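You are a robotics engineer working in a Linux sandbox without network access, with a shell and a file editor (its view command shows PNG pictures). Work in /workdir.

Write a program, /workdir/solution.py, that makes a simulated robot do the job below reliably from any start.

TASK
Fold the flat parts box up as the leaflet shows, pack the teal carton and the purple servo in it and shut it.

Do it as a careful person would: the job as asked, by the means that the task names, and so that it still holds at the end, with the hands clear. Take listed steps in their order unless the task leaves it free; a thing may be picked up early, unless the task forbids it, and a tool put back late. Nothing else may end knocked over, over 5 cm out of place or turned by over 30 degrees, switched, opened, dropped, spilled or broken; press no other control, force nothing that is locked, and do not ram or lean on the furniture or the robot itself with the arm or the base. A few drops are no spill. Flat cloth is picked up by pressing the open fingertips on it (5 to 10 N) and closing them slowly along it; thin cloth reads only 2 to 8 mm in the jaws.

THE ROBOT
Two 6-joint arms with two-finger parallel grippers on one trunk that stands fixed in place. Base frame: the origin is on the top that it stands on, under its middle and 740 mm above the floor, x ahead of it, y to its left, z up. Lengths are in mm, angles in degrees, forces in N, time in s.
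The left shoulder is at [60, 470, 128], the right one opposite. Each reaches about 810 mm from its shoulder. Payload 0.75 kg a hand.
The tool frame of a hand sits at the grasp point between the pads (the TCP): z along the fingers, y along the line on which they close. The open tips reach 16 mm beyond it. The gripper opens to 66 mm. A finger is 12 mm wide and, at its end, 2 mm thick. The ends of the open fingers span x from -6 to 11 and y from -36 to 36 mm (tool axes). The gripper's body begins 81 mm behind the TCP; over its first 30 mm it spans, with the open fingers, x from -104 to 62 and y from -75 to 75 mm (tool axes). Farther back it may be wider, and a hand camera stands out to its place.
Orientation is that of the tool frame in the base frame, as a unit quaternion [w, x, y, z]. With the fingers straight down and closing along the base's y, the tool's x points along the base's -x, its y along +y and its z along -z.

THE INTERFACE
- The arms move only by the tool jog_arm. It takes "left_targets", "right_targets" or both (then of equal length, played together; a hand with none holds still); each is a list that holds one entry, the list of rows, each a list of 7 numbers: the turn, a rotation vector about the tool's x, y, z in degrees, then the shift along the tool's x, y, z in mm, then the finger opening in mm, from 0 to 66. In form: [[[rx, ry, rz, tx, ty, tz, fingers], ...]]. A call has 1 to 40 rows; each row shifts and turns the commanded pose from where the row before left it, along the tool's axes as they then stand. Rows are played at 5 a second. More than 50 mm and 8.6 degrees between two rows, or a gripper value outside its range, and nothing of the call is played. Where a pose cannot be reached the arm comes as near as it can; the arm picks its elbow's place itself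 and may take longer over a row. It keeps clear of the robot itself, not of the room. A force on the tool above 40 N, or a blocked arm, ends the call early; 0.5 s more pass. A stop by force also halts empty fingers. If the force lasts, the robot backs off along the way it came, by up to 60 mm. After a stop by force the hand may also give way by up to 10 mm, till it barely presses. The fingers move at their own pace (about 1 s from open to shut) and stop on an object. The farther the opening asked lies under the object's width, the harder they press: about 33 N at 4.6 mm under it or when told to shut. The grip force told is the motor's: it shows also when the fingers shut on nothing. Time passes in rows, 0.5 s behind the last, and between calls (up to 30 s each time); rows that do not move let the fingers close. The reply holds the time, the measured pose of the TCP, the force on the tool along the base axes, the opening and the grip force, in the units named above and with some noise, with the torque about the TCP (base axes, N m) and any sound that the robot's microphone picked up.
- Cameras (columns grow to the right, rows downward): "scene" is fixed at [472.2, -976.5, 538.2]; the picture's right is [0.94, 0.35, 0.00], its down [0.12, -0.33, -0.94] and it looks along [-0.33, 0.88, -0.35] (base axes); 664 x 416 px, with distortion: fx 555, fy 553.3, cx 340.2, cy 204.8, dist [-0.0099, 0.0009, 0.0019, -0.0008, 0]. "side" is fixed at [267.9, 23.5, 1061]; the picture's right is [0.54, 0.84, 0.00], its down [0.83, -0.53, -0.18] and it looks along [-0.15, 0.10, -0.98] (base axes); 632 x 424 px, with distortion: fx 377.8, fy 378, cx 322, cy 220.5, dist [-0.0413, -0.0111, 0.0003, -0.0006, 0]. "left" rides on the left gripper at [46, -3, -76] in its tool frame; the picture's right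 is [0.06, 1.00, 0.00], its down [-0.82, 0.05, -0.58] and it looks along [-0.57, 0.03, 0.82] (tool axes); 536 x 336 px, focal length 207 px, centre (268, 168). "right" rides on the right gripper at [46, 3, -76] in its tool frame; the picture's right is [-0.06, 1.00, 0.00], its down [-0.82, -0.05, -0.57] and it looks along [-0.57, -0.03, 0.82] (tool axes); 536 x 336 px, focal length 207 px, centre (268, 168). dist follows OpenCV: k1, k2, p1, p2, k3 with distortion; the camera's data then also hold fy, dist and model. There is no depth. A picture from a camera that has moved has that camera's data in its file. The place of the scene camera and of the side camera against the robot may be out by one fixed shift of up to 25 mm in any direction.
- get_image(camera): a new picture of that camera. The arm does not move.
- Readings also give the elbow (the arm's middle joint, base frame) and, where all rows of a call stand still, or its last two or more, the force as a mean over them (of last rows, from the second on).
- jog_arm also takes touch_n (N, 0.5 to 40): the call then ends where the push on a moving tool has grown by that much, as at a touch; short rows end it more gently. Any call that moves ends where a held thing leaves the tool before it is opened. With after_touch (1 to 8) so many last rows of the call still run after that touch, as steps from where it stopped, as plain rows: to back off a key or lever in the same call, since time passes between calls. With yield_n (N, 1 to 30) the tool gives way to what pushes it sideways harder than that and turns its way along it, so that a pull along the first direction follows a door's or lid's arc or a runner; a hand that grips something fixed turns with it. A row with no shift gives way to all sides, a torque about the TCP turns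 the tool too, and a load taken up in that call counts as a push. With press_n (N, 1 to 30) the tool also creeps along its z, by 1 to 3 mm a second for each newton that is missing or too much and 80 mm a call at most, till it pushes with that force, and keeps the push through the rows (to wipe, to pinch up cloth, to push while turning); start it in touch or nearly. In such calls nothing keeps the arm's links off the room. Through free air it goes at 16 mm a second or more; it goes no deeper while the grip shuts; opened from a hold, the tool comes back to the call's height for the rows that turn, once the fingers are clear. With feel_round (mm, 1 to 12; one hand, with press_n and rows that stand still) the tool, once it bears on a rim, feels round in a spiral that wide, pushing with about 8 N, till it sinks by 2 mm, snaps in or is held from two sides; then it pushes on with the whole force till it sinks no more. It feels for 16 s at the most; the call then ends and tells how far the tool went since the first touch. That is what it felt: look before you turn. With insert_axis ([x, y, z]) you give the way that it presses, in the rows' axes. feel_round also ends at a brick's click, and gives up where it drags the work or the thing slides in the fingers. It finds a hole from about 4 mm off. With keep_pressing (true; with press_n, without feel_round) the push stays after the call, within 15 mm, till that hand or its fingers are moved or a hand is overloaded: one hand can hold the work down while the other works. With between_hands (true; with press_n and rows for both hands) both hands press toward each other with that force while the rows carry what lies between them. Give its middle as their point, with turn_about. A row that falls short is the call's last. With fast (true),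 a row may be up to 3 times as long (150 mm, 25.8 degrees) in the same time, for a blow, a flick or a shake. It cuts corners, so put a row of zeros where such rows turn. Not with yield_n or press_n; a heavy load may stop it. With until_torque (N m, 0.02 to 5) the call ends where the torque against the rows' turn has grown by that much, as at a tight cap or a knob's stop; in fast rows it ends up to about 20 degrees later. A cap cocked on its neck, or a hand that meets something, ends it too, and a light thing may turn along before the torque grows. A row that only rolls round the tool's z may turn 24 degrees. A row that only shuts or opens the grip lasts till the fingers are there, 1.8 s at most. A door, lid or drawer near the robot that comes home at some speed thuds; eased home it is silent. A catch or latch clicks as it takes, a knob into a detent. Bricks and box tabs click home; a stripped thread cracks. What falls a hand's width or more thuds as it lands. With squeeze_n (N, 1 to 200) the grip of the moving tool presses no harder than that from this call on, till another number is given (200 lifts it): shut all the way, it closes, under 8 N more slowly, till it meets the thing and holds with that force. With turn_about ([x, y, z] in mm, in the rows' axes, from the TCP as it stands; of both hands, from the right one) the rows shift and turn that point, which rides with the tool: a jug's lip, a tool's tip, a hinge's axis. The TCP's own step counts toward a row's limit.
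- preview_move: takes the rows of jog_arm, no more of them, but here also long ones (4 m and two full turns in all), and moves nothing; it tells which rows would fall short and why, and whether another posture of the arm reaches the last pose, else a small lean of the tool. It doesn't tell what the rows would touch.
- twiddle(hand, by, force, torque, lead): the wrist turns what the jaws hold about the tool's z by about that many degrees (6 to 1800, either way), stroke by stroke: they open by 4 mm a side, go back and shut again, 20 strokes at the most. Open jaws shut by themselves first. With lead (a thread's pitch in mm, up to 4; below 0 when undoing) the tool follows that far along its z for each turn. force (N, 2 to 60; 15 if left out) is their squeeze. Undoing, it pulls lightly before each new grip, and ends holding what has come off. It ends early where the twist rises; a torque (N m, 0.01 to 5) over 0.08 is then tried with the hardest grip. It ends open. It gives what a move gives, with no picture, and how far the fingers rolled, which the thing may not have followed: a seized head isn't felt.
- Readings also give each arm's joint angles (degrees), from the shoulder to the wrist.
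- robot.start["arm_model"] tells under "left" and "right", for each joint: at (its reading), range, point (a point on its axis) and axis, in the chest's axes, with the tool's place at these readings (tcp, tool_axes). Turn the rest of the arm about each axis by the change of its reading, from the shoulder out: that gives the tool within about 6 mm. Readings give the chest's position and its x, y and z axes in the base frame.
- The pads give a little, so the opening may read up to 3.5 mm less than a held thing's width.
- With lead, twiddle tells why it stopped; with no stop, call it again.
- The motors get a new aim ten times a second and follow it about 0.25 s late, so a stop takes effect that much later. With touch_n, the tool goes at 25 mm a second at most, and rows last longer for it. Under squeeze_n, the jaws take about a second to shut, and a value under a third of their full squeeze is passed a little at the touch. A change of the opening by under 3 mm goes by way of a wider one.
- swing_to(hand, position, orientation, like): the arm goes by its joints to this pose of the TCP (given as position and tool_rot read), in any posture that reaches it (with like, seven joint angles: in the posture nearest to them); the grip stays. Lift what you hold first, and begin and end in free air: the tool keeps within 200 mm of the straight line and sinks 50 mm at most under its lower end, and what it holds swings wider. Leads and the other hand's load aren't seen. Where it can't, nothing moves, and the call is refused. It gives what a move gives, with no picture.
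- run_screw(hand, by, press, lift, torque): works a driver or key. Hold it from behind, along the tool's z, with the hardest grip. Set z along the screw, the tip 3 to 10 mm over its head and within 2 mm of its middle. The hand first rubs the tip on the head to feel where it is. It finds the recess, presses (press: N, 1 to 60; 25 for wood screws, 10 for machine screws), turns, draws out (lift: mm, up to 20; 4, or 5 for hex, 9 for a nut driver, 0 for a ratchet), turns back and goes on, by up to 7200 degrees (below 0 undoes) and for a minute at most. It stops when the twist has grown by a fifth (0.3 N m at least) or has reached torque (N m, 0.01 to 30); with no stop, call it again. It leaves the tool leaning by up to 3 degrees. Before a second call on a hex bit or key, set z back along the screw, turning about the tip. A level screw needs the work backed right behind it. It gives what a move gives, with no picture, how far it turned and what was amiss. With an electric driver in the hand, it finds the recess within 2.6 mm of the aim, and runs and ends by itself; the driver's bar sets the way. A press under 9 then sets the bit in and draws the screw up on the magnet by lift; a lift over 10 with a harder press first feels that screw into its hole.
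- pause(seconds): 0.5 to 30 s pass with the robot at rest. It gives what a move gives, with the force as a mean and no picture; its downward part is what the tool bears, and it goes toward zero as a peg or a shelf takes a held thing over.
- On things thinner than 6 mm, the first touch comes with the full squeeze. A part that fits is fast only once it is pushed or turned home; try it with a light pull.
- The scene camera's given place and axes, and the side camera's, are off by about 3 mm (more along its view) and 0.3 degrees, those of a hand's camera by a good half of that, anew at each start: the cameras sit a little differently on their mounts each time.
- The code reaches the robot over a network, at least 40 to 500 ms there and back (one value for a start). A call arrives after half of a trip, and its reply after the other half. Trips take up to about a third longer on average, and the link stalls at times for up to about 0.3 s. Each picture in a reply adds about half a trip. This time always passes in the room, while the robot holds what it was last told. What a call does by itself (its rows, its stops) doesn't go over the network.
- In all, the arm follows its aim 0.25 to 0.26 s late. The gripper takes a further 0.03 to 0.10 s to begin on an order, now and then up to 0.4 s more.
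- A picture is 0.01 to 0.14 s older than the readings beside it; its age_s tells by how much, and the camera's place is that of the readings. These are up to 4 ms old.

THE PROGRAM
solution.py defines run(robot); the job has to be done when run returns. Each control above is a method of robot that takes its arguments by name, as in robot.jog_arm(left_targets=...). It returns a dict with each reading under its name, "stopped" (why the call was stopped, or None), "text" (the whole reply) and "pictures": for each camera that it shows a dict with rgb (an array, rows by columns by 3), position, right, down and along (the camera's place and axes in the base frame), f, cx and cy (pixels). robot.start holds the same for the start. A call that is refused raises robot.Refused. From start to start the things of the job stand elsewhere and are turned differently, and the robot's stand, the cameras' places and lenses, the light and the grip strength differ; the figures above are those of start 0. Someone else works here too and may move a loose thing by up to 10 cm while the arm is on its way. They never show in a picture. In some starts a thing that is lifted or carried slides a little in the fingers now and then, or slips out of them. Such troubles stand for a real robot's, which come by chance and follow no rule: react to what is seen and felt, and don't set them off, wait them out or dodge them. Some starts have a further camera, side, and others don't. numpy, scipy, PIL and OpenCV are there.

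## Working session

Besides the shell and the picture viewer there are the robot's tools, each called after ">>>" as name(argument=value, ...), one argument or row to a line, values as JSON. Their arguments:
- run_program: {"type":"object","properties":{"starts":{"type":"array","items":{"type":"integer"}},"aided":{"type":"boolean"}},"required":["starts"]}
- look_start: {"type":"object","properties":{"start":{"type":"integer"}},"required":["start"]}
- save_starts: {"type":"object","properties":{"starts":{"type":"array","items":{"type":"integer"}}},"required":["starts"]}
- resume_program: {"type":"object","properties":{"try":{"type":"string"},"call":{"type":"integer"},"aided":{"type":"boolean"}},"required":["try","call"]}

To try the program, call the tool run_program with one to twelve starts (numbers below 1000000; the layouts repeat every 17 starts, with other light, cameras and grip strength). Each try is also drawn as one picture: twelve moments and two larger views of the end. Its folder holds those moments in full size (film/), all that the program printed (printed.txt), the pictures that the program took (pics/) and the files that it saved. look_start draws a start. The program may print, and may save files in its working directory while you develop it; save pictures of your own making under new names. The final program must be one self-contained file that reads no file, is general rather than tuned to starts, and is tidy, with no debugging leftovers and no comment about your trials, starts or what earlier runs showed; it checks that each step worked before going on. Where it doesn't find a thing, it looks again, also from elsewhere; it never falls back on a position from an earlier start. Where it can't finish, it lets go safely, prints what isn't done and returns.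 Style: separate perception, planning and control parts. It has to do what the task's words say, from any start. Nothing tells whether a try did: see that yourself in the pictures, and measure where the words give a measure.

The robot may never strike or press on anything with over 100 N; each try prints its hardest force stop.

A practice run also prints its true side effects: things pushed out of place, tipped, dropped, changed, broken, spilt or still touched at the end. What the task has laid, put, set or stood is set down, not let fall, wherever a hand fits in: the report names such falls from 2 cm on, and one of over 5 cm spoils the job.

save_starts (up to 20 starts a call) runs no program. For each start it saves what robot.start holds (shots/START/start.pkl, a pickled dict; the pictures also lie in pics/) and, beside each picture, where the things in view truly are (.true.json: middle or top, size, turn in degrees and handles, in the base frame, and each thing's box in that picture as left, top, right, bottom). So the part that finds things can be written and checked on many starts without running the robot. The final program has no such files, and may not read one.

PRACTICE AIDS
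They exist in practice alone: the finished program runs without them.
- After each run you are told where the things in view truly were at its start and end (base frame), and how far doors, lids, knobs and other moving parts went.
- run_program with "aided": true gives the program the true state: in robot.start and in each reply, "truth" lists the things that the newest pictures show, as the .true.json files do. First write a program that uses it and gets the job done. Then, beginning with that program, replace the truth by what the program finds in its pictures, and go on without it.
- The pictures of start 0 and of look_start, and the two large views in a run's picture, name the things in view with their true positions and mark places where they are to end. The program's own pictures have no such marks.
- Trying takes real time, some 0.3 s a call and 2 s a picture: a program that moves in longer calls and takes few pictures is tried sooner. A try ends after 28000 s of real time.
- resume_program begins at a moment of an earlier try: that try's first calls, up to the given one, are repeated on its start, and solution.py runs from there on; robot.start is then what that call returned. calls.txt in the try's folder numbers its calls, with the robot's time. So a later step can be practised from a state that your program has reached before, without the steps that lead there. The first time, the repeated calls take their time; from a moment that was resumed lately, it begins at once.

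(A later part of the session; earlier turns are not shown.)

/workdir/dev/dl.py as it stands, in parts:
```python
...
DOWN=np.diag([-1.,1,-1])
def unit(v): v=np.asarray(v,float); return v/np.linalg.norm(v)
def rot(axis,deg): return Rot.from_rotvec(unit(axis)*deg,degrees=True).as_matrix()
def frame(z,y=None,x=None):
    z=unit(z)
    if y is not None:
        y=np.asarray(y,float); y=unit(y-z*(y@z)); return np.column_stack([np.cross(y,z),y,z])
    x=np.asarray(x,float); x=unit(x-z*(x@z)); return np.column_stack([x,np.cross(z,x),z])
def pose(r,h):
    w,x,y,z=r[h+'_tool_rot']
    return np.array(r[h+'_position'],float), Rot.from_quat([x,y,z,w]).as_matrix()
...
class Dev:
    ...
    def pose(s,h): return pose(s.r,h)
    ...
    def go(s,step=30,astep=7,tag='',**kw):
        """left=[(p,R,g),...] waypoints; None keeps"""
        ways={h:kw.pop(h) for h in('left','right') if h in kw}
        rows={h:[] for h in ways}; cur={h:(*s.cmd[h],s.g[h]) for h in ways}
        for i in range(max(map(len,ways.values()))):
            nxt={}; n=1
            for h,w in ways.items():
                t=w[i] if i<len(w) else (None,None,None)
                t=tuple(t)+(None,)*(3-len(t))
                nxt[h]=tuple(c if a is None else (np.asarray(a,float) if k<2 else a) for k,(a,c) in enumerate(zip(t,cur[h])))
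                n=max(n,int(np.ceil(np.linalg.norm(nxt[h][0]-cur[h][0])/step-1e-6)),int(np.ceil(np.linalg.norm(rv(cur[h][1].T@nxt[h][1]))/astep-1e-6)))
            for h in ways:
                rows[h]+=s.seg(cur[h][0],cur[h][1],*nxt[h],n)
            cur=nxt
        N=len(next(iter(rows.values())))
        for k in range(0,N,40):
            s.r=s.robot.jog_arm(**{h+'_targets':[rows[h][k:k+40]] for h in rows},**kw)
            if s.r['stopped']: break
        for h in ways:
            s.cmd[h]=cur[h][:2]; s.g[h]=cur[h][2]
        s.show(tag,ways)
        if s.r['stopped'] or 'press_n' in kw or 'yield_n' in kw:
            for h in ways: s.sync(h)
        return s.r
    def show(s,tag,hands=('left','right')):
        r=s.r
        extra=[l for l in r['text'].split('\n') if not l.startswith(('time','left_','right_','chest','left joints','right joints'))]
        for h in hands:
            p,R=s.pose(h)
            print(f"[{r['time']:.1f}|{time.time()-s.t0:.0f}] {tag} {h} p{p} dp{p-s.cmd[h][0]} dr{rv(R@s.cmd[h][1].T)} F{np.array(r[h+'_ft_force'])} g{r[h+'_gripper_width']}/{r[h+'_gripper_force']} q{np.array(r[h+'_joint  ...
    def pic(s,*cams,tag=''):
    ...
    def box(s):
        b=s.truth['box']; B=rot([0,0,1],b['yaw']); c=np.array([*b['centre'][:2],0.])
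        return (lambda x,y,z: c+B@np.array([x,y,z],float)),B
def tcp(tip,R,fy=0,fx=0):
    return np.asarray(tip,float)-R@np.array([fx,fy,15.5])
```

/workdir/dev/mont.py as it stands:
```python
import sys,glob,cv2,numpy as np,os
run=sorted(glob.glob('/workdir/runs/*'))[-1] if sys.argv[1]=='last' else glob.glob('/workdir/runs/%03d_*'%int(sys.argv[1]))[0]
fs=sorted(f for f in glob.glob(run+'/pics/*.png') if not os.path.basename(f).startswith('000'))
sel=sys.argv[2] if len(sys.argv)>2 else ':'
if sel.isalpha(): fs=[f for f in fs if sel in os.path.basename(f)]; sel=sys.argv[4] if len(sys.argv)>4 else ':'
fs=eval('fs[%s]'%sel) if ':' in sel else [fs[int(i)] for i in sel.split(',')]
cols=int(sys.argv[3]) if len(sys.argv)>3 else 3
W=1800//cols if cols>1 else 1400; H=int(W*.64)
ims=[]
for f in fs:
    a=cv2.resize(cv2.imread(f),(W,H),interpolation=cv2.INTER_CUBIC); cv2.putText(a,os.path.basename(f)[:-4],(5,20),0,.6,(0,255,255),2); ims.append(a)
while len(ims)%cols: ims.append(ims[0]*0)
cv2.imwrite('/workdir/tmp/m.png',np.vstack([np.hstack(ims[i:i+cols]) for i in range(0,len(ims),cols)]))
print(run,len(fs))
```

View /workdir/tmp/m.png

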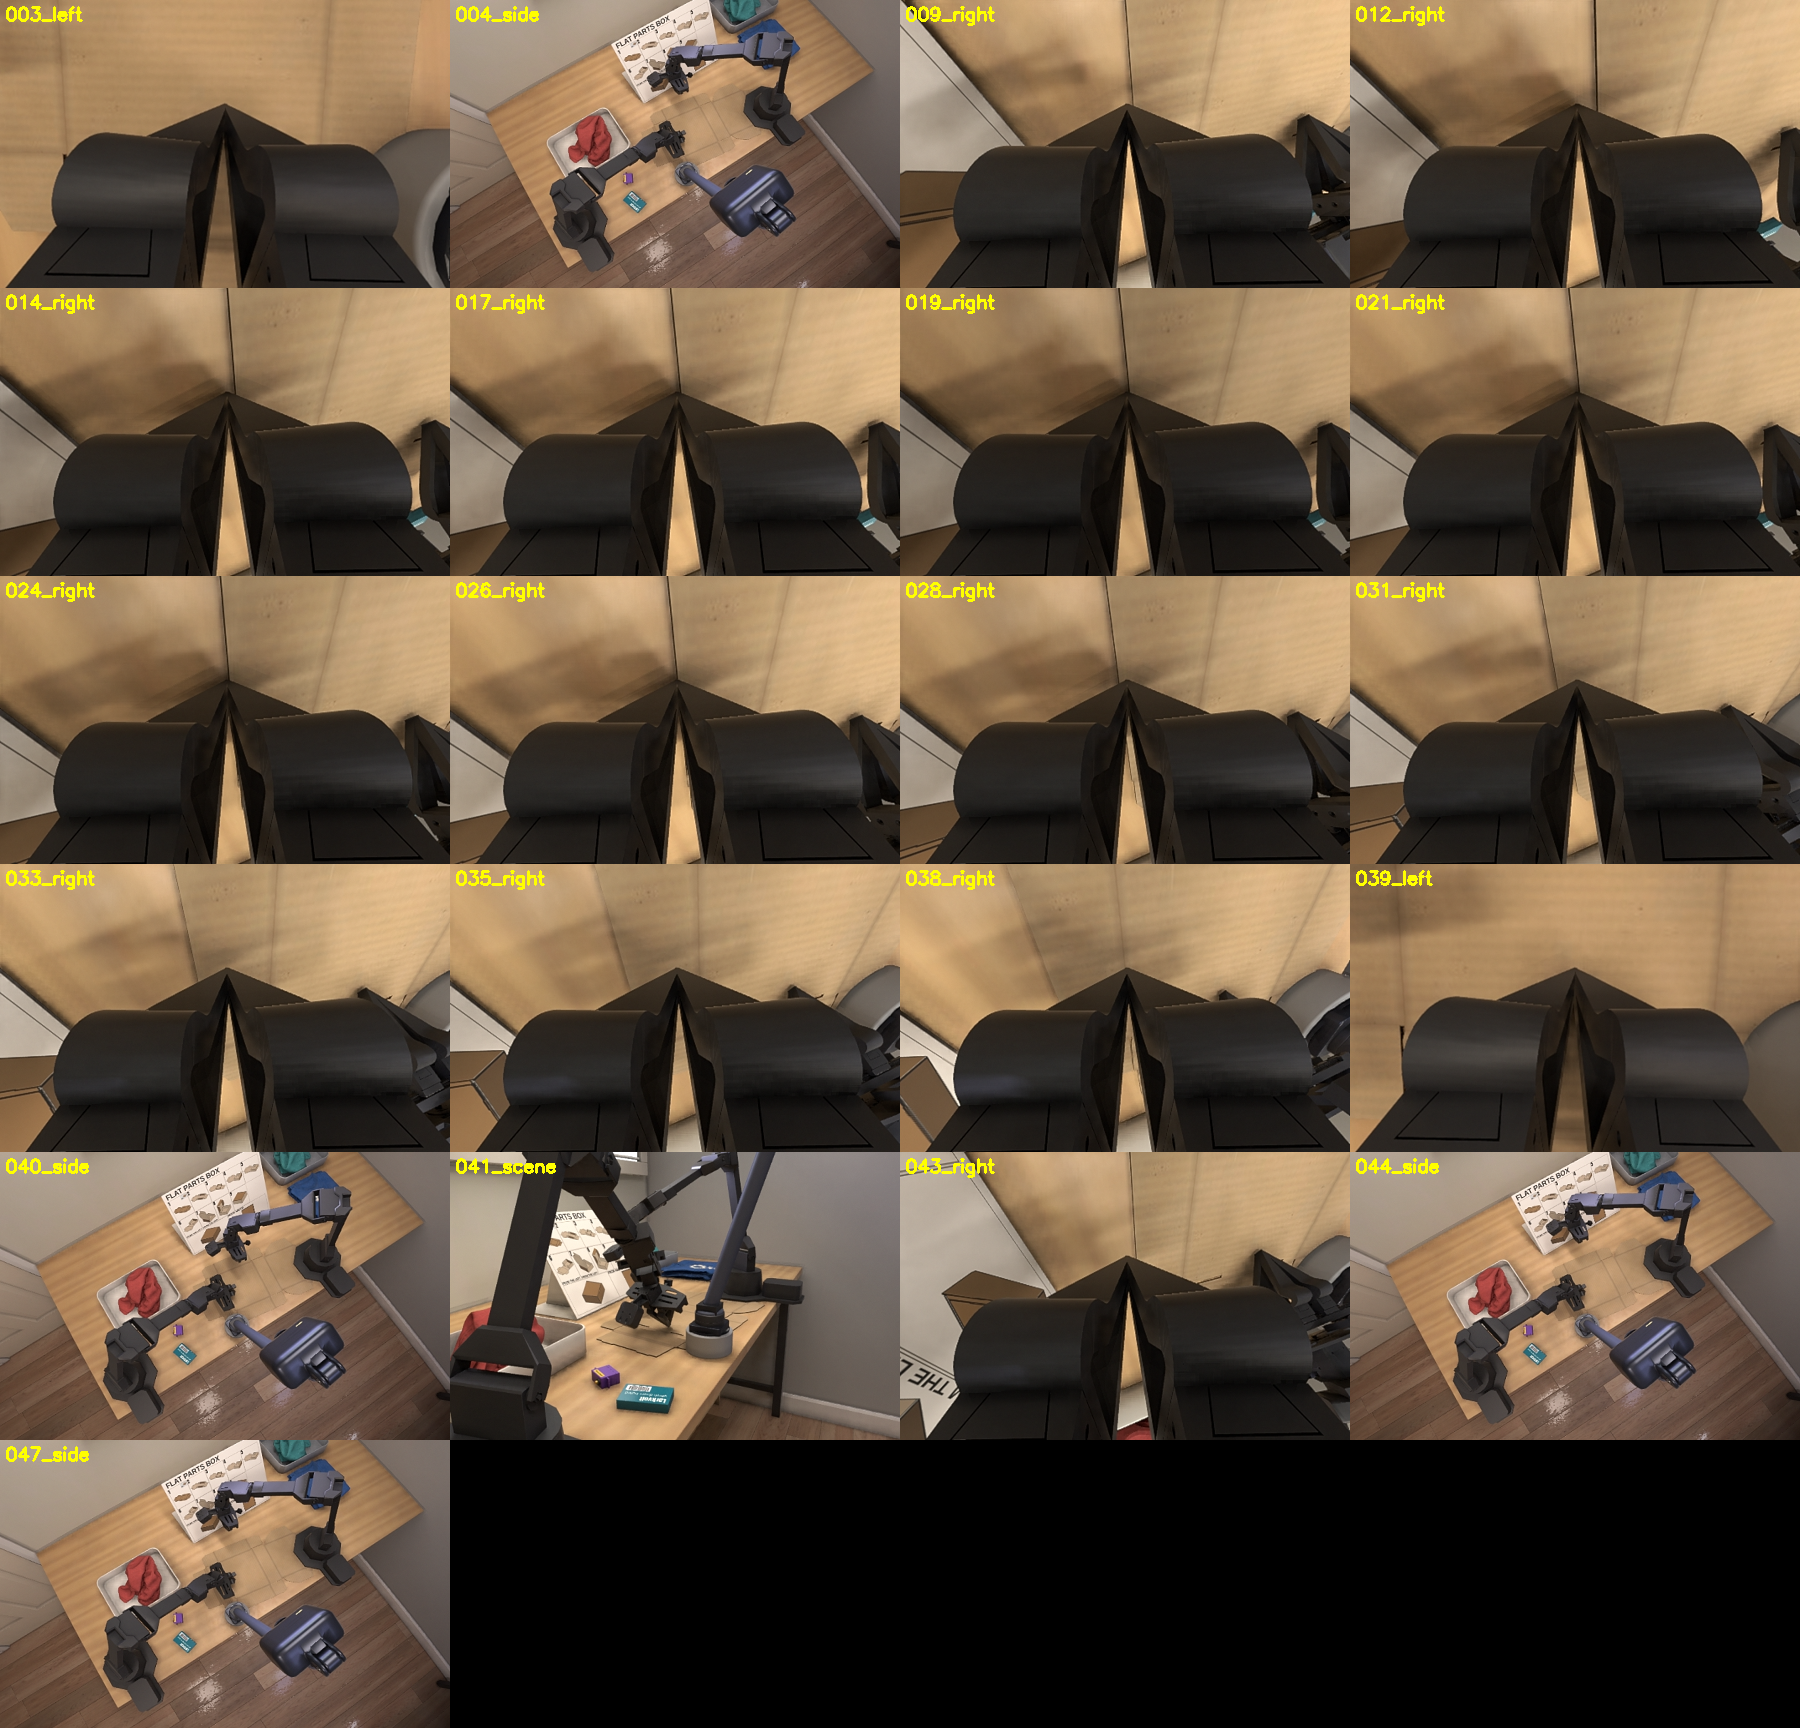

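```bash
cd /workdir && python3 - <<'E'
s=open('dev/dl.py').read()
s=s.replace('def unit(v)','''import builtins
_log=None
def print(*a,**k):
    global _log
    if _log is None: _log=open('log.txt','a')
    k.pop('flush',None); builtins.print(*a,**k,file=_log,flush=True)
def unit(v)''',1)
s=s.replace("(r['stopped'] or '')[:110]","(r['stopped'] or '').replace('the force on the tool','F')[8:70]")
s=s.replace("        s.show(tag,ways)\n","        s.show(tag,ways)\n        pickle.dump(dict(tag=tag,cmd=dict(s.cmd),kw=kw,r={k:v for k,v in s.r.items() if k not in('pictures',)}),open('moves.pkl','ab'))\n")
open('dev/dl.py','w').write(s)
E
cat > dev/L <<'E'
#!/bin/bash
cat $(ls -d /workdir/runs/*|tail -1)/log.txt
E
chmod +x dev/L
cat > solution.py <<'E'
import sys; sys.path.insert(0,'/workdir/dev')
from dl import *
def run(robot):
    d=Dev(robot)
    P,B=d.box()
    RL=frame(B@[0,.4,-1],x=B@[0,-1,0])
    RR=frame(B@[.3,0,-1],x=B@[0,1,0])
    d.go(right=[(tcp(P(-162,20,60),RR),RR,0)], left=[(tcp(P(0,-55,80),RL),RL,0)])
    d.go(left=[(tcp(P(0,-55,5),RL),RL,0)],right=[(tcp(P(-162,20,10),RR),RR,0)])
    d.go(left=[(None,)]*10,press_n=15,keep_pressing=True,insert_axis=list(RL.T@[0,0,-1]),tag='press')
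    d.go(right=[(tcp(P(-162,20,-15),RR),RR,0)],step=5,touch_n=4,tag='table'); d.pic('right')
    z=d.pose('right')[0][2]-tcp(P(0,0,0),RR)[2]
    print('z',z)
    d.go(right=[(tcp(P(-140,20,z),RR),RR,0),(None,)],step=3,tag='in'); d.show('',['left']); d.pic('right')
    for x,h in ((-136,6),(-132,12),(-128,18),(-122,26),(-112,36),(-100,44),(-88,48)):
        d.go(right=[(tcp(P(x,20,z+h),RR),RR,0)],step=2,tag='up%d'%h); d.show('',['left']); d.pic('right')
    d.pic('side','scene')
    d.go(right=[(tcp(P(-170,20,80),RR),RR,0),(None,)],tag='away'); d.pic('right','side')
    robot.pause(seconds=5); d.pic('side')
E
```

```text
(no output)
```

>>> run_program(
  starts=[12],
  aided=true,
)

```text
start 12: the program ran to its end; ended at 39 s after 28 calls; force stops 0; side effects: post box is still touched; picture: runs/006_start12/film.png
truly, at the start (base frame, mm): flat parts box middle [150.0, -128.0, 2.0], turned 172.0 degrees; teal carton middle [18.0, 239.0, 8.0], turned 15.0 degrees; flat parts box inside top [150.0, -130.0, 3.0], turned 172.0 degrees; purple servo middle [119.0, 213.0, 10.0], turned -28.0 degrees; red t-shirt middle [337.0, 247.0, 40.0]; flat parts box left side middle [270.0, -146.0, 2.0], turned to 0.0 degrees (shut 90.0, open 0.0); box leaflet middle [475.0, -232.0, 133.0], turned -89.0 degrees; flat parts box left front ear middle [285.0, -40.0, 2.0], turned to -0.0 degrees (shut 90.0, open 0.0); white basket middle [325.0, 265.0, 30.0], turned -90.0 degrees; flat parts box left back ear middle [254.0, -253.0, 2.0], turned to 0.0 degrees (shut 90.0, open 0.0); flat parts box front wall middle [167.0, -19.0, 2.0], turned to -0.0 degrees (shut 90.0, open 0.0); flat parts box wall top middle [171.0, 13.0, 2.0], turned to -0.0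 degrees (shut 90.0, open 0.0); flat parts box inner wall middle [176.0, 45.0, 2.0], turned to -0.0 degrees (shut 90.0, open 0.0); flat parts box back wall middle [134.0, -238.0, 2.0], turned to -0.0 degrees (shut 90.0, open 0.0); flat parts box left lid wing middle [226.0, -362.0, 2.0], turned to 0.0 degrees (shut 90.0, open 0.0); flat parts box right side middle [31.0, -111.0, 2.0], turned to -0.0 degrees (shut 90.0, open 0.0)
truly, at the end (base frame, mm): flat parts box middle [146.0, -135.0, 2.0], turned 169.0 degrees; teal carton middle [18.0, 239.0, 8.0], turned 15.0 degrees; flat parts box inside top [146.0, -137.0, 3.0], turned 169.0 degrees; purple servo middle [119.0, 213.0, 10.0], turned -28.0 degrees; flat parts box front wall middle [167.0, -26.0, 2.0], turned to 0.0 degrees (shut 90.0, open 0.0); flat parts box wall top middle [173.0, 6.0, 2.0], turned to -0.0 degrees (shut 90.0, open 0.0); flat parts box left side middle [265.0, -157.0, 2.0], turned to 1.1 degrees (shut 90.0, open 0.0); flat parts box inner wall middle [178.0, 37.0, 2.0], turned to -0.0 degrees (shut 90.0, open 0.0); flat parts box right front ear middle [48.0, -7.0, 2.0], turned to 0.0 degrees (shut 90.0, open 0.0); flat parts box left front ear middle [284.0, -51.0, 2.0], turned to 0.0 degrees (shut 90.0, open 0.0); flat parts box right side middle [27.0, -113.0, 2.0], turned to 0.0 degrees (shut 90.0, open 0.0); flat parts box left back ear middle [244.0, -263.0, 2.0], turned to 0.0 degrees (shut 90.0, open 0.0); box leaflet middle [475.0, -232.0, 133.0], turned -89.0 degrees; flat parts box back wall middle [125.0, -244.0, 2.0], turned to 0.0 degrees (shut 90.0, open 0.0); flat parts box right back ear middle [8.0, -218.0, 2.0], turned to 0.0 degrees (shut 90.0, open 0.0); flat parts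 box left lid wing middle [213.0, -371.0, 2.0], turned to 0.0 degrees (shut 90.0, open 0.0)
truly, parts that move: flat parts box left side turns from 90 (shut) to 0 (open) degrees: 0 at the start, 0 to 1.4 on the way, 1.1 at the end; flat parts box left front ear turns from 90 (shut) to 0 (open) degrees: -0 at the start, -0 to -0 on the way, 0 at the end; flat parts box left back ear turns from 90 (shut) to 0 (open) degrees: 0 at the start, 0 to 0 on the way, 0 at the end; flat parts box front wall turns from 90 (shut) to 0 (open) degrees: -0 at the start, -0 to -0 on the way, 0 at the end; flat parts box wall top turns from 90 (shut) to 0 (open) degrees: -0 at the start, -0 to -0 on the way, -0 at the end; flat parts box inner wall turns from 90 (shut) to 0 (open) degrees: -0 at the start, -0 to -0 on the way, -0 at the end; flat parts box back wall turns from 90 (shut) to 0 (open) degrees: -0 at the start, -0 to -0 on the way, 0 at the end; flat parts box left lid wing turns from 90 (shut) to 0 (open) degrees: 0 at the start, 0 to 0 on the way, 0 at the end
```

```bash
cd /workdir && python3 dev/mont.py last : 5; dev/L
```

```text
/workdir/runs/006_start12 14
[3.7|3]  left p[159.8 -63.1  92.8] dp[ 1.3  4.7 -1.6] dr[ 0.7 -0.4  0.2] F[-3.  12.2  0.1] g0.0/24.9 q[ 77  27  81   9  53 -25]  
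[3.7|3]  right p[ 313.  -169.2   80. ] dp[0.9 1.8 5.2] dr[ 0.4 -0.6 -0.1] F[0.4 1.1 3.8] g0.2/24.2 q[ 43  18  96  13  76 -43]  
[5.1|4]  left p[161.7 -68.2  23.9] dp[ 3.2 -0.4  4.5] dr[ 0.2 -0.7  0.2] F[ 0.6 -1.8  5.1] g0.0/24.7 q[ 77  33  85  10  43 -28]  
[5.1|4]  right p[ 313.5 -168.5   30.8] dp[1.4 2.5 6. ] dr[ 0.6 -0.4 -0.2] F[0.5 0.5 3.9] g0.2/25.1 q[ 43  23 100  14  68 -45]  
[7.9|9] press left p[162.5 -72.8  21.9] dp[ 4.  -5.   2.5] dr[-1.3 -0.9  0.3] F[ 0.7  0.2 17.8] g0.0/25.0 q[ 77  33  85  11  40 -28]  
[9.7|11] table right p[ 313.8 -168.4   16.6] dp[ 1.7  2.6 16.8] dr[ 0.6 -0.4 -0.5] F[5.7 5.3 2.3] g0.2/24.7 q[ 43  24 100  14  66 -46] in row 5 (right hand): F changed by as much as was asked; the  
   PIC 1  ([151.0, -133.0, 2.0], 172.0, 0) {}
z 1.7536925790721547
[12.7|16] in right p[ 301.5 -176.    16.7] dp[11.2 -8.1  0.1] dr[-0.5 -0.4 -0.8] F[14.1  6.   0.4] g0.2/25.2 q[ 44  22 103  14  65 -44]  
[12.7|16]  left p[161.3 -73.5  21.9] dp[-1.2 -0.7  0. ] dr[-0.2 -0.1 -0.1] F[-0.1  4.4 15.5] g0.0/24.8 q[ 77  33  85  11  40 -28]  
   PIC 2  ([148.0, -134.0, 2.0], 170.0, 0) {}
[14.7|21] up6 right p[ 299.4 -177.8   17.9] dp[ 13.1 -10.4  -4.7] dr[-0.8 -0.2 -1. ] F[13.7  4.7 -5. ] g0.2/24.6 q[ 44  22 104  14  66 -44]  
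[14.7|21]  left p[160.9 -74.2  22. ] dp[-1.6 -1.4  0.1] dr[-0.3 -0.  -0.2] F[-1.1  3.7 16.6] g0.0/25.0 q[ 77  33  85  11  40 -28]  
   PIC 3  ([147.0, -134.0, 2.0], 170.0, 0) {'left side': 1.4}
[16.7|25] up12 right p[ 282.  -168.5   23. ] dp[-0.3 -1.7 -5.6] dr[-0.7  0.4  0.6] F[ 7.1  7.9 -5.3] g0.2/24.6 q[ 47  21 104  14  66 -43]  
[16.7|25]  left p[160.4 -74.5  22. ] dp[-2.1 -1.7  0.1] dr[-0.4 -0.1 -0.2] F[-1.6  5.2 16.4] g0.0/24.8 q[ 77  33  85  11  40 -28]  
   PIC 4  ([146.0, -134.0, 2.0], 169.0, 0) {'left side': 1.1}
[18.8|28] up18 right p[ 278.5 -168.4   29.4] dp[ 0.1 -2.2 -5.2] dr[-0.7  0.5  0.5] F[ 7.7  8.  -6.3] g0.2/24.7 q[ 47  20 104  14  67 -42]  
[18.8|28]  left p[160.4 -74.5  22. ] dp[-2.1 -1.7  0.1] dr[-0.4 -0.1 -0.2] F[-0.9  4.4 17.4] g0.0/24.4 q[ 77  33  85  11  40 -28]  
   PIC 5  ([146.0, -135.0, 2.0], 169.0, 0) {'left side': 1.1}
[21.0|32] up26 right p[ 273.4 -167.6   37.1] dp[ 1.  -2.2 -5.5] dr[-0.7  0.4  0.5] F[ 8.   7.8 -4.8] g0.2/24.8 q[ 48  19 105  14  68 -42]  
[21.0|32]  left p[160.4 -74.6  22. ] dp[-2.1 -1.8  0.1] dr[-0.4 -0.1 -0.2] F[-2.   4.3 16.5] g0.0/25.1 q[ 77  33  85  11  40 -28]  
   PIC 6  ([146.0, -135.0, 2.0], 169.0, 0) {'left side': 1.1}
[23.8|37] up36 right p[ 262.8 -166.1   47.8] dp[ 0.3 -2.1 -4.8] dr[-0.6  0.3  0.5] F[ 6.7  7.9 -4.9] g0.2/24.6 q[ 49  17 106  15  69 -40]  
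[23.8|37]  left p[160.4 -74.6  22. ] dp[-2.1 -1.8  0.1] dr[-0.4 -0.1 -0.2] F[-1.8  5.  15.9] g0.0/24.6 q[ 77  33  85  11  40 -28]  
   PIC 7  ([146.0, -135.0, 2.0], 169.0, 0) {'left side': 1.1}
[26.6|42] up44 right p[ 252.  -164.9   55.9] dp[ 1.3 -2.6 -4.7] dr[-0.8  0.3  0.5] F[ 7.4  8.3 -4.1] g0.2/24.2 q[ 50  15 106  15  69 -39]  
[26.6|42]  left p[160.5 -74.7  22. ] dp[-2.  -1.9  0.1] dr[-0.4 -0.1 -0.2] F[-1.2  4.9 17.3] g0.0/24.8 q[ 77  33  85  11  40 -28]  
   PIC 8  ([146.0, -135.0, 2.0], 169.0, 0) {'left side': 1.1}
[29.2|46] up48 right p[ 239.7 -163.6   60.6] dp[ 0.9 -2.9 -4. ] dr[-0.8  0.3  0.5] F[ 7.4  8.5 -3.9] g0.2/24.6 q[ 52  13 108  15  69 -37]  
[29.2|46]  left p[160.5 -74.7  22. ] dp[-2.  -1.9  0.1] dr[-0.4 -0.1 -0.2] F[-0.9  3.8 17. ] g0.0/24.5 q[ 77  33  85  11  40 -28]  
   PIC 9  ([146.0, -135.0, 2.0], 169.0, 0) {'left side': 1.1}
   PIC 11  ([146.0, -135.0, 2.0], 169.0, 0) {'left side': 1.1}
[32.1|53] away right p[ 316.6 -174.1   96.1] dp[-3.4 -2.   1.3] dr[-0.2  0.2  0.3] F[-8.2 -6.8 -1.4] g0.2/24.4 q[ 43  18  94  13  80 -43]  
   PIC 13  ([146.0, -135.0, 2.0], 169.0, 0) {'left side': 1.1}
   PIC 14  ([146.0, -135.0, 2.0], 169.0, 0) {'left side': 1.1}
```

```bash
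cd /workdir && tail -5 runs/006_start12/calls.txt; cat > solution.py <<'E'
import sys; sys.path.insert(0,'/workdir/dev')
from dl import *
def run(robot):
    d=Dev(robot); d.pic('side')
    P,B=d.box()
    RR=frame(B@[.6,0,-1],x=B@[0,1,0])
    fy=33*np.sign(RR[:,1]@B@[-1,0,0])
    T=lambda x,z,R=RR: (tcp(P(x,-10,z),R,fy),R,66)
    d.go(right=[T(-162,40),T(-162,10)])
    d.go(right=[T(-162,-15)],step=5,touch_n=4,tag='table'); d.pic('right')
    z=d.pose('right')[0][2]-T(0,0)[0][2]
    print('z',z)
    d.go(right=[T(-146,z-1),(None,)],step=3,tag='in');  d.pic('right')
    d.go(right=[T(-140,z-1),(None,)],step=3,tag='in');  d.pic('right')
    d.go(right=[T(-134,z-1),(None,)],step=3,tag='in');  d.pic('right')
    for x,h in ((-130,8),(-125,18),(-116,30)):
        d.go(right=[T(x,z+h)],step=3,tag='up%d'%h); d.pic('right')
    d.pic('scene')
    d.go(right=[T(-165,z+30)],tag='away'); d.pic('right')
    robot.pause(seconds=5); d.pic('right')
E
```

```text
24 32.1 s jog_arm
25 32.4 s get_image
26 32.8 s get_image
27 38.7 s pause
28 39.0 s get_image
```

>>> resume_program(
  try="006_start12",
  call=28,
  aided=true,
)

```text
start 12: the program ran to its end; ended at 63 s after 21 calls; force stops 0; side effects: post box is still touched; picture: runs/007_start12/film.png
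truly, at the start (base frame, mm): flat parts box middle [150.0, -128.0, 2.0], turned 172.0 degrees; teal carton middle [18.0, 239.0, 8.0], turned 15.0 degrees; flat parts box inside top [150.0, -130.0, 3.0], turned 172.0 degrees; purple servo middle [119.0, 213.0, 10.0], turned -28.0 degrees; red t-shirt middle [337.0, 247.0, 40.0]; flat parts box left side middle [270.0, -146.0, 2.0], turned to 0.0 degrees (shut 90.0, open 0.0); box leaflet middle [475.0, -232.0, 133.0], turned -89.0 degrees; flat parts box left front ear middle [285.0, -40.0, 2.0], turned to -0.0 degrees (shut 90.0, open 0.0); white basket middle [325.0, 265.0, 30.0], turned -90.0 degrees; flat parts box left back ear middle [254.0, -253.0, 2.0], turned to 0.0 degrees (shut 90.0, open 0.0); flat parts box front wall middle [167.0, -19.0, 2.0], turned to -0.0 degrees (shut 90.0, open 0.0); flat parts box wall top middle [171.0, 13.0, 2.0], turned to -0.0 degrees (shut 90.0, open 0.0); flat parts box inner wall middle [176.0, 45.0, 2.0], turned to -0.0 degrees (shut 90.0, open 0.0); flat parts box back wall middle [134.0, -238.0, 2.0], turned to -0.0 degrees (shut 90.0, open 0.0); flat parts box left lid wing middle [226.0, -362.0, 2.0], turned to 0.0 degrees (shut 90.0, open 0.0); flat parts box right side middle [31.0, -111.0, 2.0], turned to -0.0 degrees (shut 90.0, open 0.0)
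truly, at the end (base frame, mm): flat parts box middle [140.0, -136.0, 2.0], turned 167.0 degrees; teal carton middle [18.0, 239.0, 8.0], turned 15.0 degrees; flat parts box inside top [139.0, -137.0, 3.0], turned 167.0 degrees; purple servo middle [119.0, 213.0, 10.0], turned -28.0 degrees; flat parts box front wall middle [164.0, -28.0, 2.0], turned to 0.0 degrees (shut 90.0, open 0.0); flat parts box left side middle [257.0, -162.0, 6.0], turned to 8.6 degrees (shut 90.0, open 0.0); flat parts box wall top middle [171.0, 4.0, 2.0], turned to -0.0 degrees (shut 90.0, open 0.0); flat parts box left front ear middle [281.0, -57.0, 6.0], turned to 0.0 degrees (shut 90.0, open 0.0); flat parts box inner wall middle [179.0, 35.0, 2.0], turned to -0.0 degrees (shut 90.0, open 0.0); flat parts box right front ear middle [46.0, -4.0, 2.0], turned to 0.0 degrees (shut 90.0, open 0.0); flat parts box right side middle [22.0, -109.0, 2.0], turned to 0.0 degrees (shut 90.0, open 0.0); flat parts box left back ear middle [233.0, -267.0, 6.0], turned to 0.0 degrees (shut 90.0, open 0.0); flat parts box back wall middle [115.0, -244.0, 2.0], turned to 0.0 degrees (shut 90.0, open 0.0); box leaflet middle [475.0, -232.0, 133.0], turned -89.0 degrees; flat parts box right back ear middle [-1.0, -214.0, 2.0], turned to 0.0 degrees (shut 90.0, open 0.0); flat parts box left lid wing middle [198.0, -374.0, 2.0], turned to 0.0 degrees (shut 90.0, open 0.0)
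truly, parts that move: flat parts box left side turns from 90 (shut) to 0 (open) degrees: 0 at the start, 0 to 27.7 on the way, 8.6 at the end; flat parts box left front ear turns from 90 (shut) to 0 (open) degrees: -0 at the start, -0 to -0 on the way, 0 at the end; flat parts box left back ear turns from 90 (shut) to 0 (open) degrees: 0 at the start, 0 to 0 on the way, 0 at the end; flat parts box front wall turns from 90 (shut) to 0 (open) degrees: -0 at the start, -0 to 0.1 on the way, 0 at the end; flat parts box wall top turns from 90 (shut) to 0 (open) degrees: -0 at the start, -0 to -0 on the way, -0 at the end; flat parts box inner wall turns from 90 (shut) to 0 (open) degrees: -0 at the start, -0 to -0 on the way, -0 at the end; flat parts box back wall turns from 90 (shut) to 0 (open) degrees: -0 at the start, -0 to -0 on the way, 0 at the end; flat parts box left lid wing turns from 90 (shut) to 0 (open) degrees: 0 at the start, 0 to 0 on the way, 0 at the end
```

```bash
cd /workdir && python3 dev/mont.py last -10: 4; dev/L
```

```text
/workdir/runs/007_start12 10
   PIC 1  ([146.0, -135.0, 2.0], 169.0, 0) {'left side': 1.1}
[40.1|4]  right p[ 289.5 -150.9   42.6] dp[2.5 1.3 2.3] dr[-0.3 -0.7  0.2] F[1.3 0.3 3.8] g66.2/0.1 q[ 42  27  94  24  79 -46]  
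[41.7|7] table right p[ 289.5 -150.8   32.8] dp[ 2.5  1.4 17.5] dr[-0.2 -0.4 -0.4] F[3.4 4.5 0.8] g65.4/0.1 q[ 42  28  95  25  78 -46] in row 4 (right hand): F changed by as much as was asked; the  
   PIC 2  ([146.0, -135.0, 2.0], 169.0, 0) {'left side': 1.1}
z 2.5304997223471872
[44.6|12] in right p[ 282.4 -153.7   33.2] dp[11.1 -4.5  1.4] dr[ 0.3 -0.3 -0.5] F[14.   7.2  3.3] g66.1/0.0 q[ 42  26  97  25  77 -46]  
   PIC 3  ([146.0, -135.0, 2.0], 169.0, 0) {'left side': 1.0}
[46.4|16] in right p[ 276.8 -153.9   32.9] dp[11.4 -5.9  1.1] dr[ 0.1 -0.2 -0.9] F[13.5  5.   2.6] g66.1/0.0 q[ 43  26  98  26  76 -46]  
   PIC 4  ([146.0, -135.0, 2.0], 169.0, 0) {'left side': 1.1}
[48.2|20] in right p[ 276.  -154.5   32.9] dp[16.5 -7.6  1.1] dr[ 0.4 -0.8 -1.1] F[16.9  6.9  1.6] g66.1/0.3 q[ 43  25  99  26  75 -46]  
   PIC 5  ([146.0, -135.0, 2.0], 169.0, 0) {'left side': 1.0}
[50.2|25] up8 right p[ 272.7 -156.6   35.2] dp[ 17.1 -10.5  -5.6] dr[-0.4 -0.4 -1.7] F[14.8  5.3 -6.9] g66.1/0.4 q[ 43  25 100  26  76 -45]  
   PIC 6  ([143.0, -135.0, 2.0], 168.0, 0) {'left side': 3.5}
[52.2|33] up18 right p[ 269.8 -158.1   44.3] dp[ 19.1 -12.9  -6.5] dr[-0.7 -0.3 -2. ] F[15.9  4.1 -7.9] g66.1/0.1 q[ 43  23 100  25  77 -44]  
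   PIC 7  ([141.0, -136.0, 2.0], 168.0, 0) {'left side': 12.4}
[54.4|37] up30 right p[ 264.  -157.1   57.5] dp[ 22.2 -13.7  -5.3] dr[-0.8 -0.7 -2.5] F[15.9  2.6 -5.2] g66.1/0.1 q[ 44  21 100  25  78 -42]  
   PIC 8  ([140.0, -136.0, 2.0], 167.0, 0) {'left side': 27.6}
   PIC 9  ([140.0, -136.0, 2.0], 167.0, 0) {'left side': 27.7}
[56.5|43] away right p[ 287.9 -155.2   64.4] dp[-2.  -2.4  1.6] dr[ 0.1  0.3 -0.1] F[-7.3 -6.6  0.2] g66.1/0.1 q[ 42  24  94  25  83 -45]  
   PIC 10  ([140.0, -136.0, 2.0], 167.0, 0) {'left side': 8.6}
   PIC 11  ([140.0, -136.0, 2.0], 167.0, 0) {'left side': 8.6}
```

```bash
cd /workdir; python3 dev/mont.py last 1,3,4,5,6,7,8,9 4; tail -3 runs/007_start12/calls.txt
```

```text
/workdir/runs/007_start12 8
47 56.8 s get_image
48 62.7 s pause
49 63.0 s get_image
```

View /workdir/tmp/m.png

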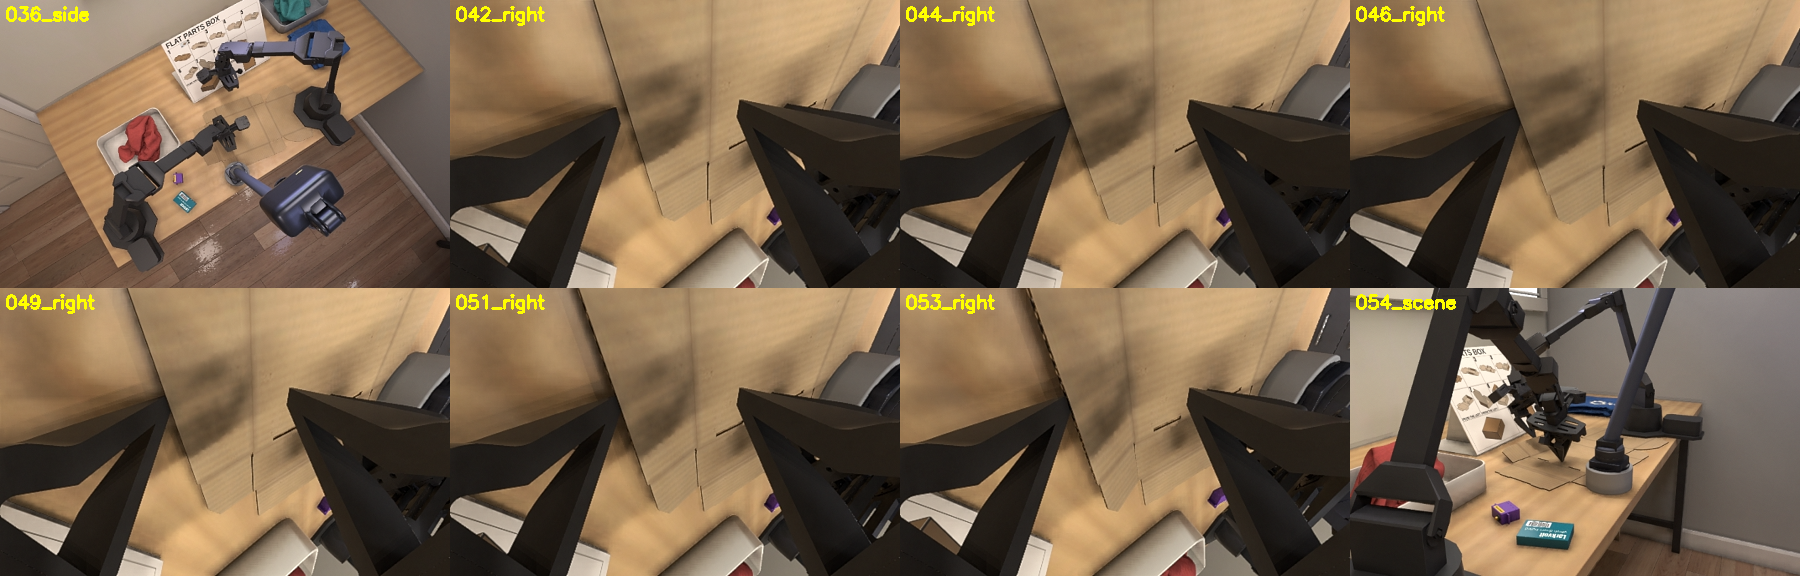

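```bash
cd /workdir && cat > solution.py <<'E'
import sys; sys.path.insert(0,'/workdir/dev')
from dl import *
def run(robot):
    d=Dev(robot); d.pic('right')
    P,B=d.box()
    RR=frame(B@[.6,0,-1],x=B@[0,1,0])
    fy=33*np.sign(RR[:,1]@B@[-1,0,0])
    T=lambda x,z,R=RR: (tcp(P(x,25,z),R,fy),R,66)
    def A(a,r=42,R=RR):
        a=np.radians(a); return T(-91.5-r*np.cos(a)-1.5*np.sin(a),1.5+r*np.sin(a),R)
    d.go(right=[T(-162,10),T(-162,0),T(-132,0)],step=8,tag='under'); d.pic('right')
    for top in (60,90,110,130):
        d.go(right=[A(a) for a in range(20 if top==60 else top-50,top+1,10)]+[(None,)],step=6,tag='to%d'%top); d.show('',['left']); d.pic('right')
        d.go(right=[A(a) for a in range(top-10,top-55,-10)],step=8,tag='back'); d.pic('right')
    robot.pause(seconds=20); d.pic('right','scene')
E
```

```text
(no output)
```

>>> resume_program(
  try="007_start12",
  call=49,
  aided=true,
)

```text
start 12: the program ran to its end; ended at 113 s after 22 calls; force stops 0; side effects: post box is still touched; post box left side is still touched; picture: runs/008_start12/film.png
truly, at the start (base frame, mm): flat parts box middle [150.0, -128.0, 2.0], turned 172.0 degrees; teal carton middle [18.0, 239.0, 8.0], turned 15.0 degrees; flat parts box inside top [150.0, -130.0, 3.0], turned 172.0 degrees; purple servo middle [119.0, 213.0, 10.0], turned -28.0 degrees; red t-shirt middle [337.0, 247.0, 40.0]; flat parts box left side middle [270.0, -146.0, 2.0], turned to 0.0 degrees (shut 90.0, open 0.0); box leaflet middle [475.0, -232.0, 133.0], turned -89.0 degrees; flat parts box left front ear middle [285.0, -40.0, 2.0], turned to -0.0 degrees (shut 90.0, open 0.0); white basket middle [325.0, 265.0, 30.0], turned -90.0 degrees; flat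 parts box left back ear middle [254.0, -253.0, 2.0], turned to 0.0 degrees (shut 90.0, open 0.0); flat parts box front wall middle [167.0, -19.0, 2.0], turned to -0.0 degrees (shut 90.0, open 0.0); flat parts box wall top middle [171.0, 13.0, 2.0], turned to -0.0 degrees (shut 90.0, open 0.0); flat parts box inner wall middle [176.0, 45.0, 2.0], turned to -0.0 degrees (shut 90.0, open 0.0); flat parts box back wall middle [134.0, -238.0, 2.0], turned to -0.0 degrees (shut 90.0, open 0.0); flat parts box left lid wing middle [226.0, -362.0, 2.0], turned to 0.0 degrees (shut 90.0, open 0.0); flat parts box right side middle [31.0, -111.0, 2.0], turned to -0.0 degrees (shut 90.0, open 0.0)
truly, at the end (base frame, mm): flat parts box middle [137.0, -136.0, 2.0], turned 166.0 degrees; teal carton middle [18.0, 239.0, 8.0], turned 15.0 degrees; flat parts box inside top [136.0, -138.0, 3.0], turned 166.0 degrees; purple servo middle [119.0, 213.0, 10.0], turned -28.0 degrees; flat parts box left side middle [231.0, -160.0, 30.0], turned to 79.3 degrees (shut 90.0, open 0.0); flat parts box front wall middle [164.0, -29.0, 2.0], turned to 0.0 degrees (shut 90.0, open 0.0); flat parts box wall top middle [173.0, 3.0, 2.0], turned to -0.0 degrees (shut 90.0, open 0.0); flat parts box left back ear middle [204.0, -264.0, 30.0], turned to 0.0 degrees (shut 90.0, open 0.0); flat parts box left front ear middle [257.0, -56.0, 30.0], turned to 0.0 degrees (shut 90.0, open 0.0); flat parts box inner wall middle [181.0, 33.0, 2.0], turned to -0.0 degrees (shut 90.0, open 0.0); flat parts box right front ear middle [47.0, -2.0, 2.0], turned to 0.0 degrees (shut 90.0, open 0.0); flat parts box right side middle [20.0, -106.0, 2.0], turned to 0.0 degrees (shut 90.0, open 0.0); flat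 parts box back wall middle [109.0, -243.0, 2.0], turned to 0.0 degrees (shut 90.0, open 0.0); flat parts box right back ear middle [-7.0, -210.0, 2.0], turned to 0.0 degrees (shut 90.0, open 0.0); flat parts box left lid wing middle [188.0, -376.0, 2.0], turned to 0.0 degrees (shut 90.0, open 0.0); flat parts box lid middle [83.0, -345.0, 2.0], turned to -0.0 degrees (shut 90.0, open 0.0)
truly, parts that move: flat parts box left side turns from 90 (shut) to 0 (open) degrees: 0 at the start, 0 to 124.7 on the way, 79.3 at the end; flat parts box left front ear turns from 90 (shut) to 0 (open) degrees: -0 at the start, -0 to -0 on the way, 0 at the end; flat parts box left back ear turns from 90 (shut) to 0 (open) degrees: 0 at the start, 0 to 0 on the way, 0 at the end; flat parts box front wall turns from 90 (shut) to 0 (open) degrees: -0 at the start, -0 to -0 on the way, 0 at the end; flat parts box wall top turns from 90 (shut) to 0 (open) degrees: -0 at the start, -0 to -0 on the way, -0 at the end; flat parts box inner wall turns from 90 (shut) to 0 (open) degrees: -0 at the start, -0 to -0 on the way, -0 at the end; flat parts box back wall turns from 90 (shut) to 0 (open) degrees: -0 at the start, -0 to -0 on the way, 0 at the end; flat parts box left lid wing turns from 90 (shut) to 0 (open) degrees: 0 at the start, 0 to 0 on the way, 0 at the end
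```

```bash
cd /workdir && python3 dev/mont.py last -12: 4; dev/L
```

```text
/workdir/runs/008_start12 12
   PIC 1  ([140.0, -136.0, 2.0], 167.0, 0) {'left side': 8.3}
[66.4|7] under right p[ 263.2 -190.1   32.9] dp[20.  -4.6  2.6] dr[ 0.9 -1.5 -1.4] F[15.4  3.2  7.7] g65.9/0.1 q[ 40  19 109  26  71 -48]  
   PIC 2  ([140.0, -136.0, 2.0], 167.0, 0) {'left side': 8.3}
[70.0|14] to60 right p[ 236.5 -186.5   61.7] dp[11.  -5.1 -6.4] dr[-0.5 -0.7 -0.6] F[12.   4.7 -5.1] g65.9/0.1 q[ 44  14 110  26  75 -44]  
[70.0|14]  left p[155.5 -76.4  22. ] dp[-1.  -0.5  0.1] dr[-0.   0.1 -0.1] F[-1.7  2.3 15.8] g0.0/24.5 q[ 78  33  85  11  40 -28]  
   PIC 3  ([137.0, -136.0, 2.0], 166.0, 0) {'left side': 45.2}
[72.2|19] back right p[ 245.5 -187.    40.5] dp[ 1.2 -1.3  1.4] dr[-0.  -0.3  0.2] F[-1.  -1.7  3.9] g65.9/0.0 q[ 42  18 110  26  73 -47]  
   PIC 4  ([137.0, -136.0, 2.0], 166.0, 0) {'left side': 23.3}
[76.5|26] to90 right p[ 216.6 -181.7   69.2] dp[11.4 -5.  -4.6] dr[-0.6 -0.6 -0.7] F[13.   5.1 -0.6] g65.9/0.1 q[ 46  12 112  27  74 -42]  
[76.5|26]  left p[155.3 -76.6  22. ] dp[-1.2 -0.7  0.1] dr[-0.1  0.1 -0.1] F[-2.3  2.2 16.5] g0.0/25.3 q[ 78  33  85  11  40 -28]  
   PIC 5  ([137.0, -136.0, 2.0], 166.0, 0) {'left side': 70.6}
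[78.7|31] back right p[ 233.8 -185.4   58.8] dp[-2.2 -1.6  0. ] dr[0.  0.1 0.3] F[-5.3 -5.3  1.1] g65.9/0.1 q[ 44  15 110  26  75 -45]  
   PIC 6  ([137.0, -136.0, 2.0], 166.0, 0) {'left side': 44.7}
[82.7|39] to110 right p[ 199.9 -176.4   68.5] dp[ 8.8 -2.9 -2.7] dr[-0.4 -0.5 -0.5] F[9.6 5.3 2. ] g65.9/0.0 q[ 49  11 114  28  73 -40]  
[82.7|39]  left p[155.3 -76.7  22. ] dp[-1.2 -0.8  0.1] dr[-0.1  0.1 -0.1] F[-3.   2.  15.7] g0.0/24.6 q[ 78  33  85  11  40 -28]  
   PIC 7  ([137.0, -136.0, 2.0], 166.0, 0) {'left side': 97.3}
[84.9|43] back right p[ 223.8 -182.    67. ] dp[-1.7 -0.6 -1.1] dr[ 0.  -0.2  0.1] F[-6.2 -6.3 -0.2] g65.9/0.1 q[ 45  13 111  27  75 -44]  
   PIC 8  ([137.0, -136.0, 2.0], 166.0, 0) {'left side': 59.9}
[89.1|49] to130 right p[ 185.6 -172.7   61.9] dp[ 7.1 -2.1 -2. ] dr[-0.2 -0.4 -0.2] F[8.7 4.3 2.4] g65.9/0.0 q[ 51  10 116  29  71 -40]  
[89.1|49]  left p[155.3 -76.7  22. ] dp[-1.2 -0.8  0.1] dr[-0.1  0.1 -0.1] F[-2.1  2.7 16.2] g0.0/24.8 q[ 78  33  85  11  40 -28]  
   PIC 9  ([137.0, -136.0, 2.0], 166.0, 0) {'left side': 124.7}
[91.3|53] back right p[ 210.7 -178.7   71.9] dp[-1.6 -0.4 -1.2] dr[ 0.  -0.3  0.1] F[-5.5 -6.  -0.6] g65.9/0.0 q[ 47  11 112  27  75 -42]  
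   PIC 10  ([137.0, -136.0, 2.0], 166.0, 0) {'left side': 80.7}
   PIC 12  ([137.0, -136.0, 2.0], 166.0, 0) {'left side': 79.3}
```

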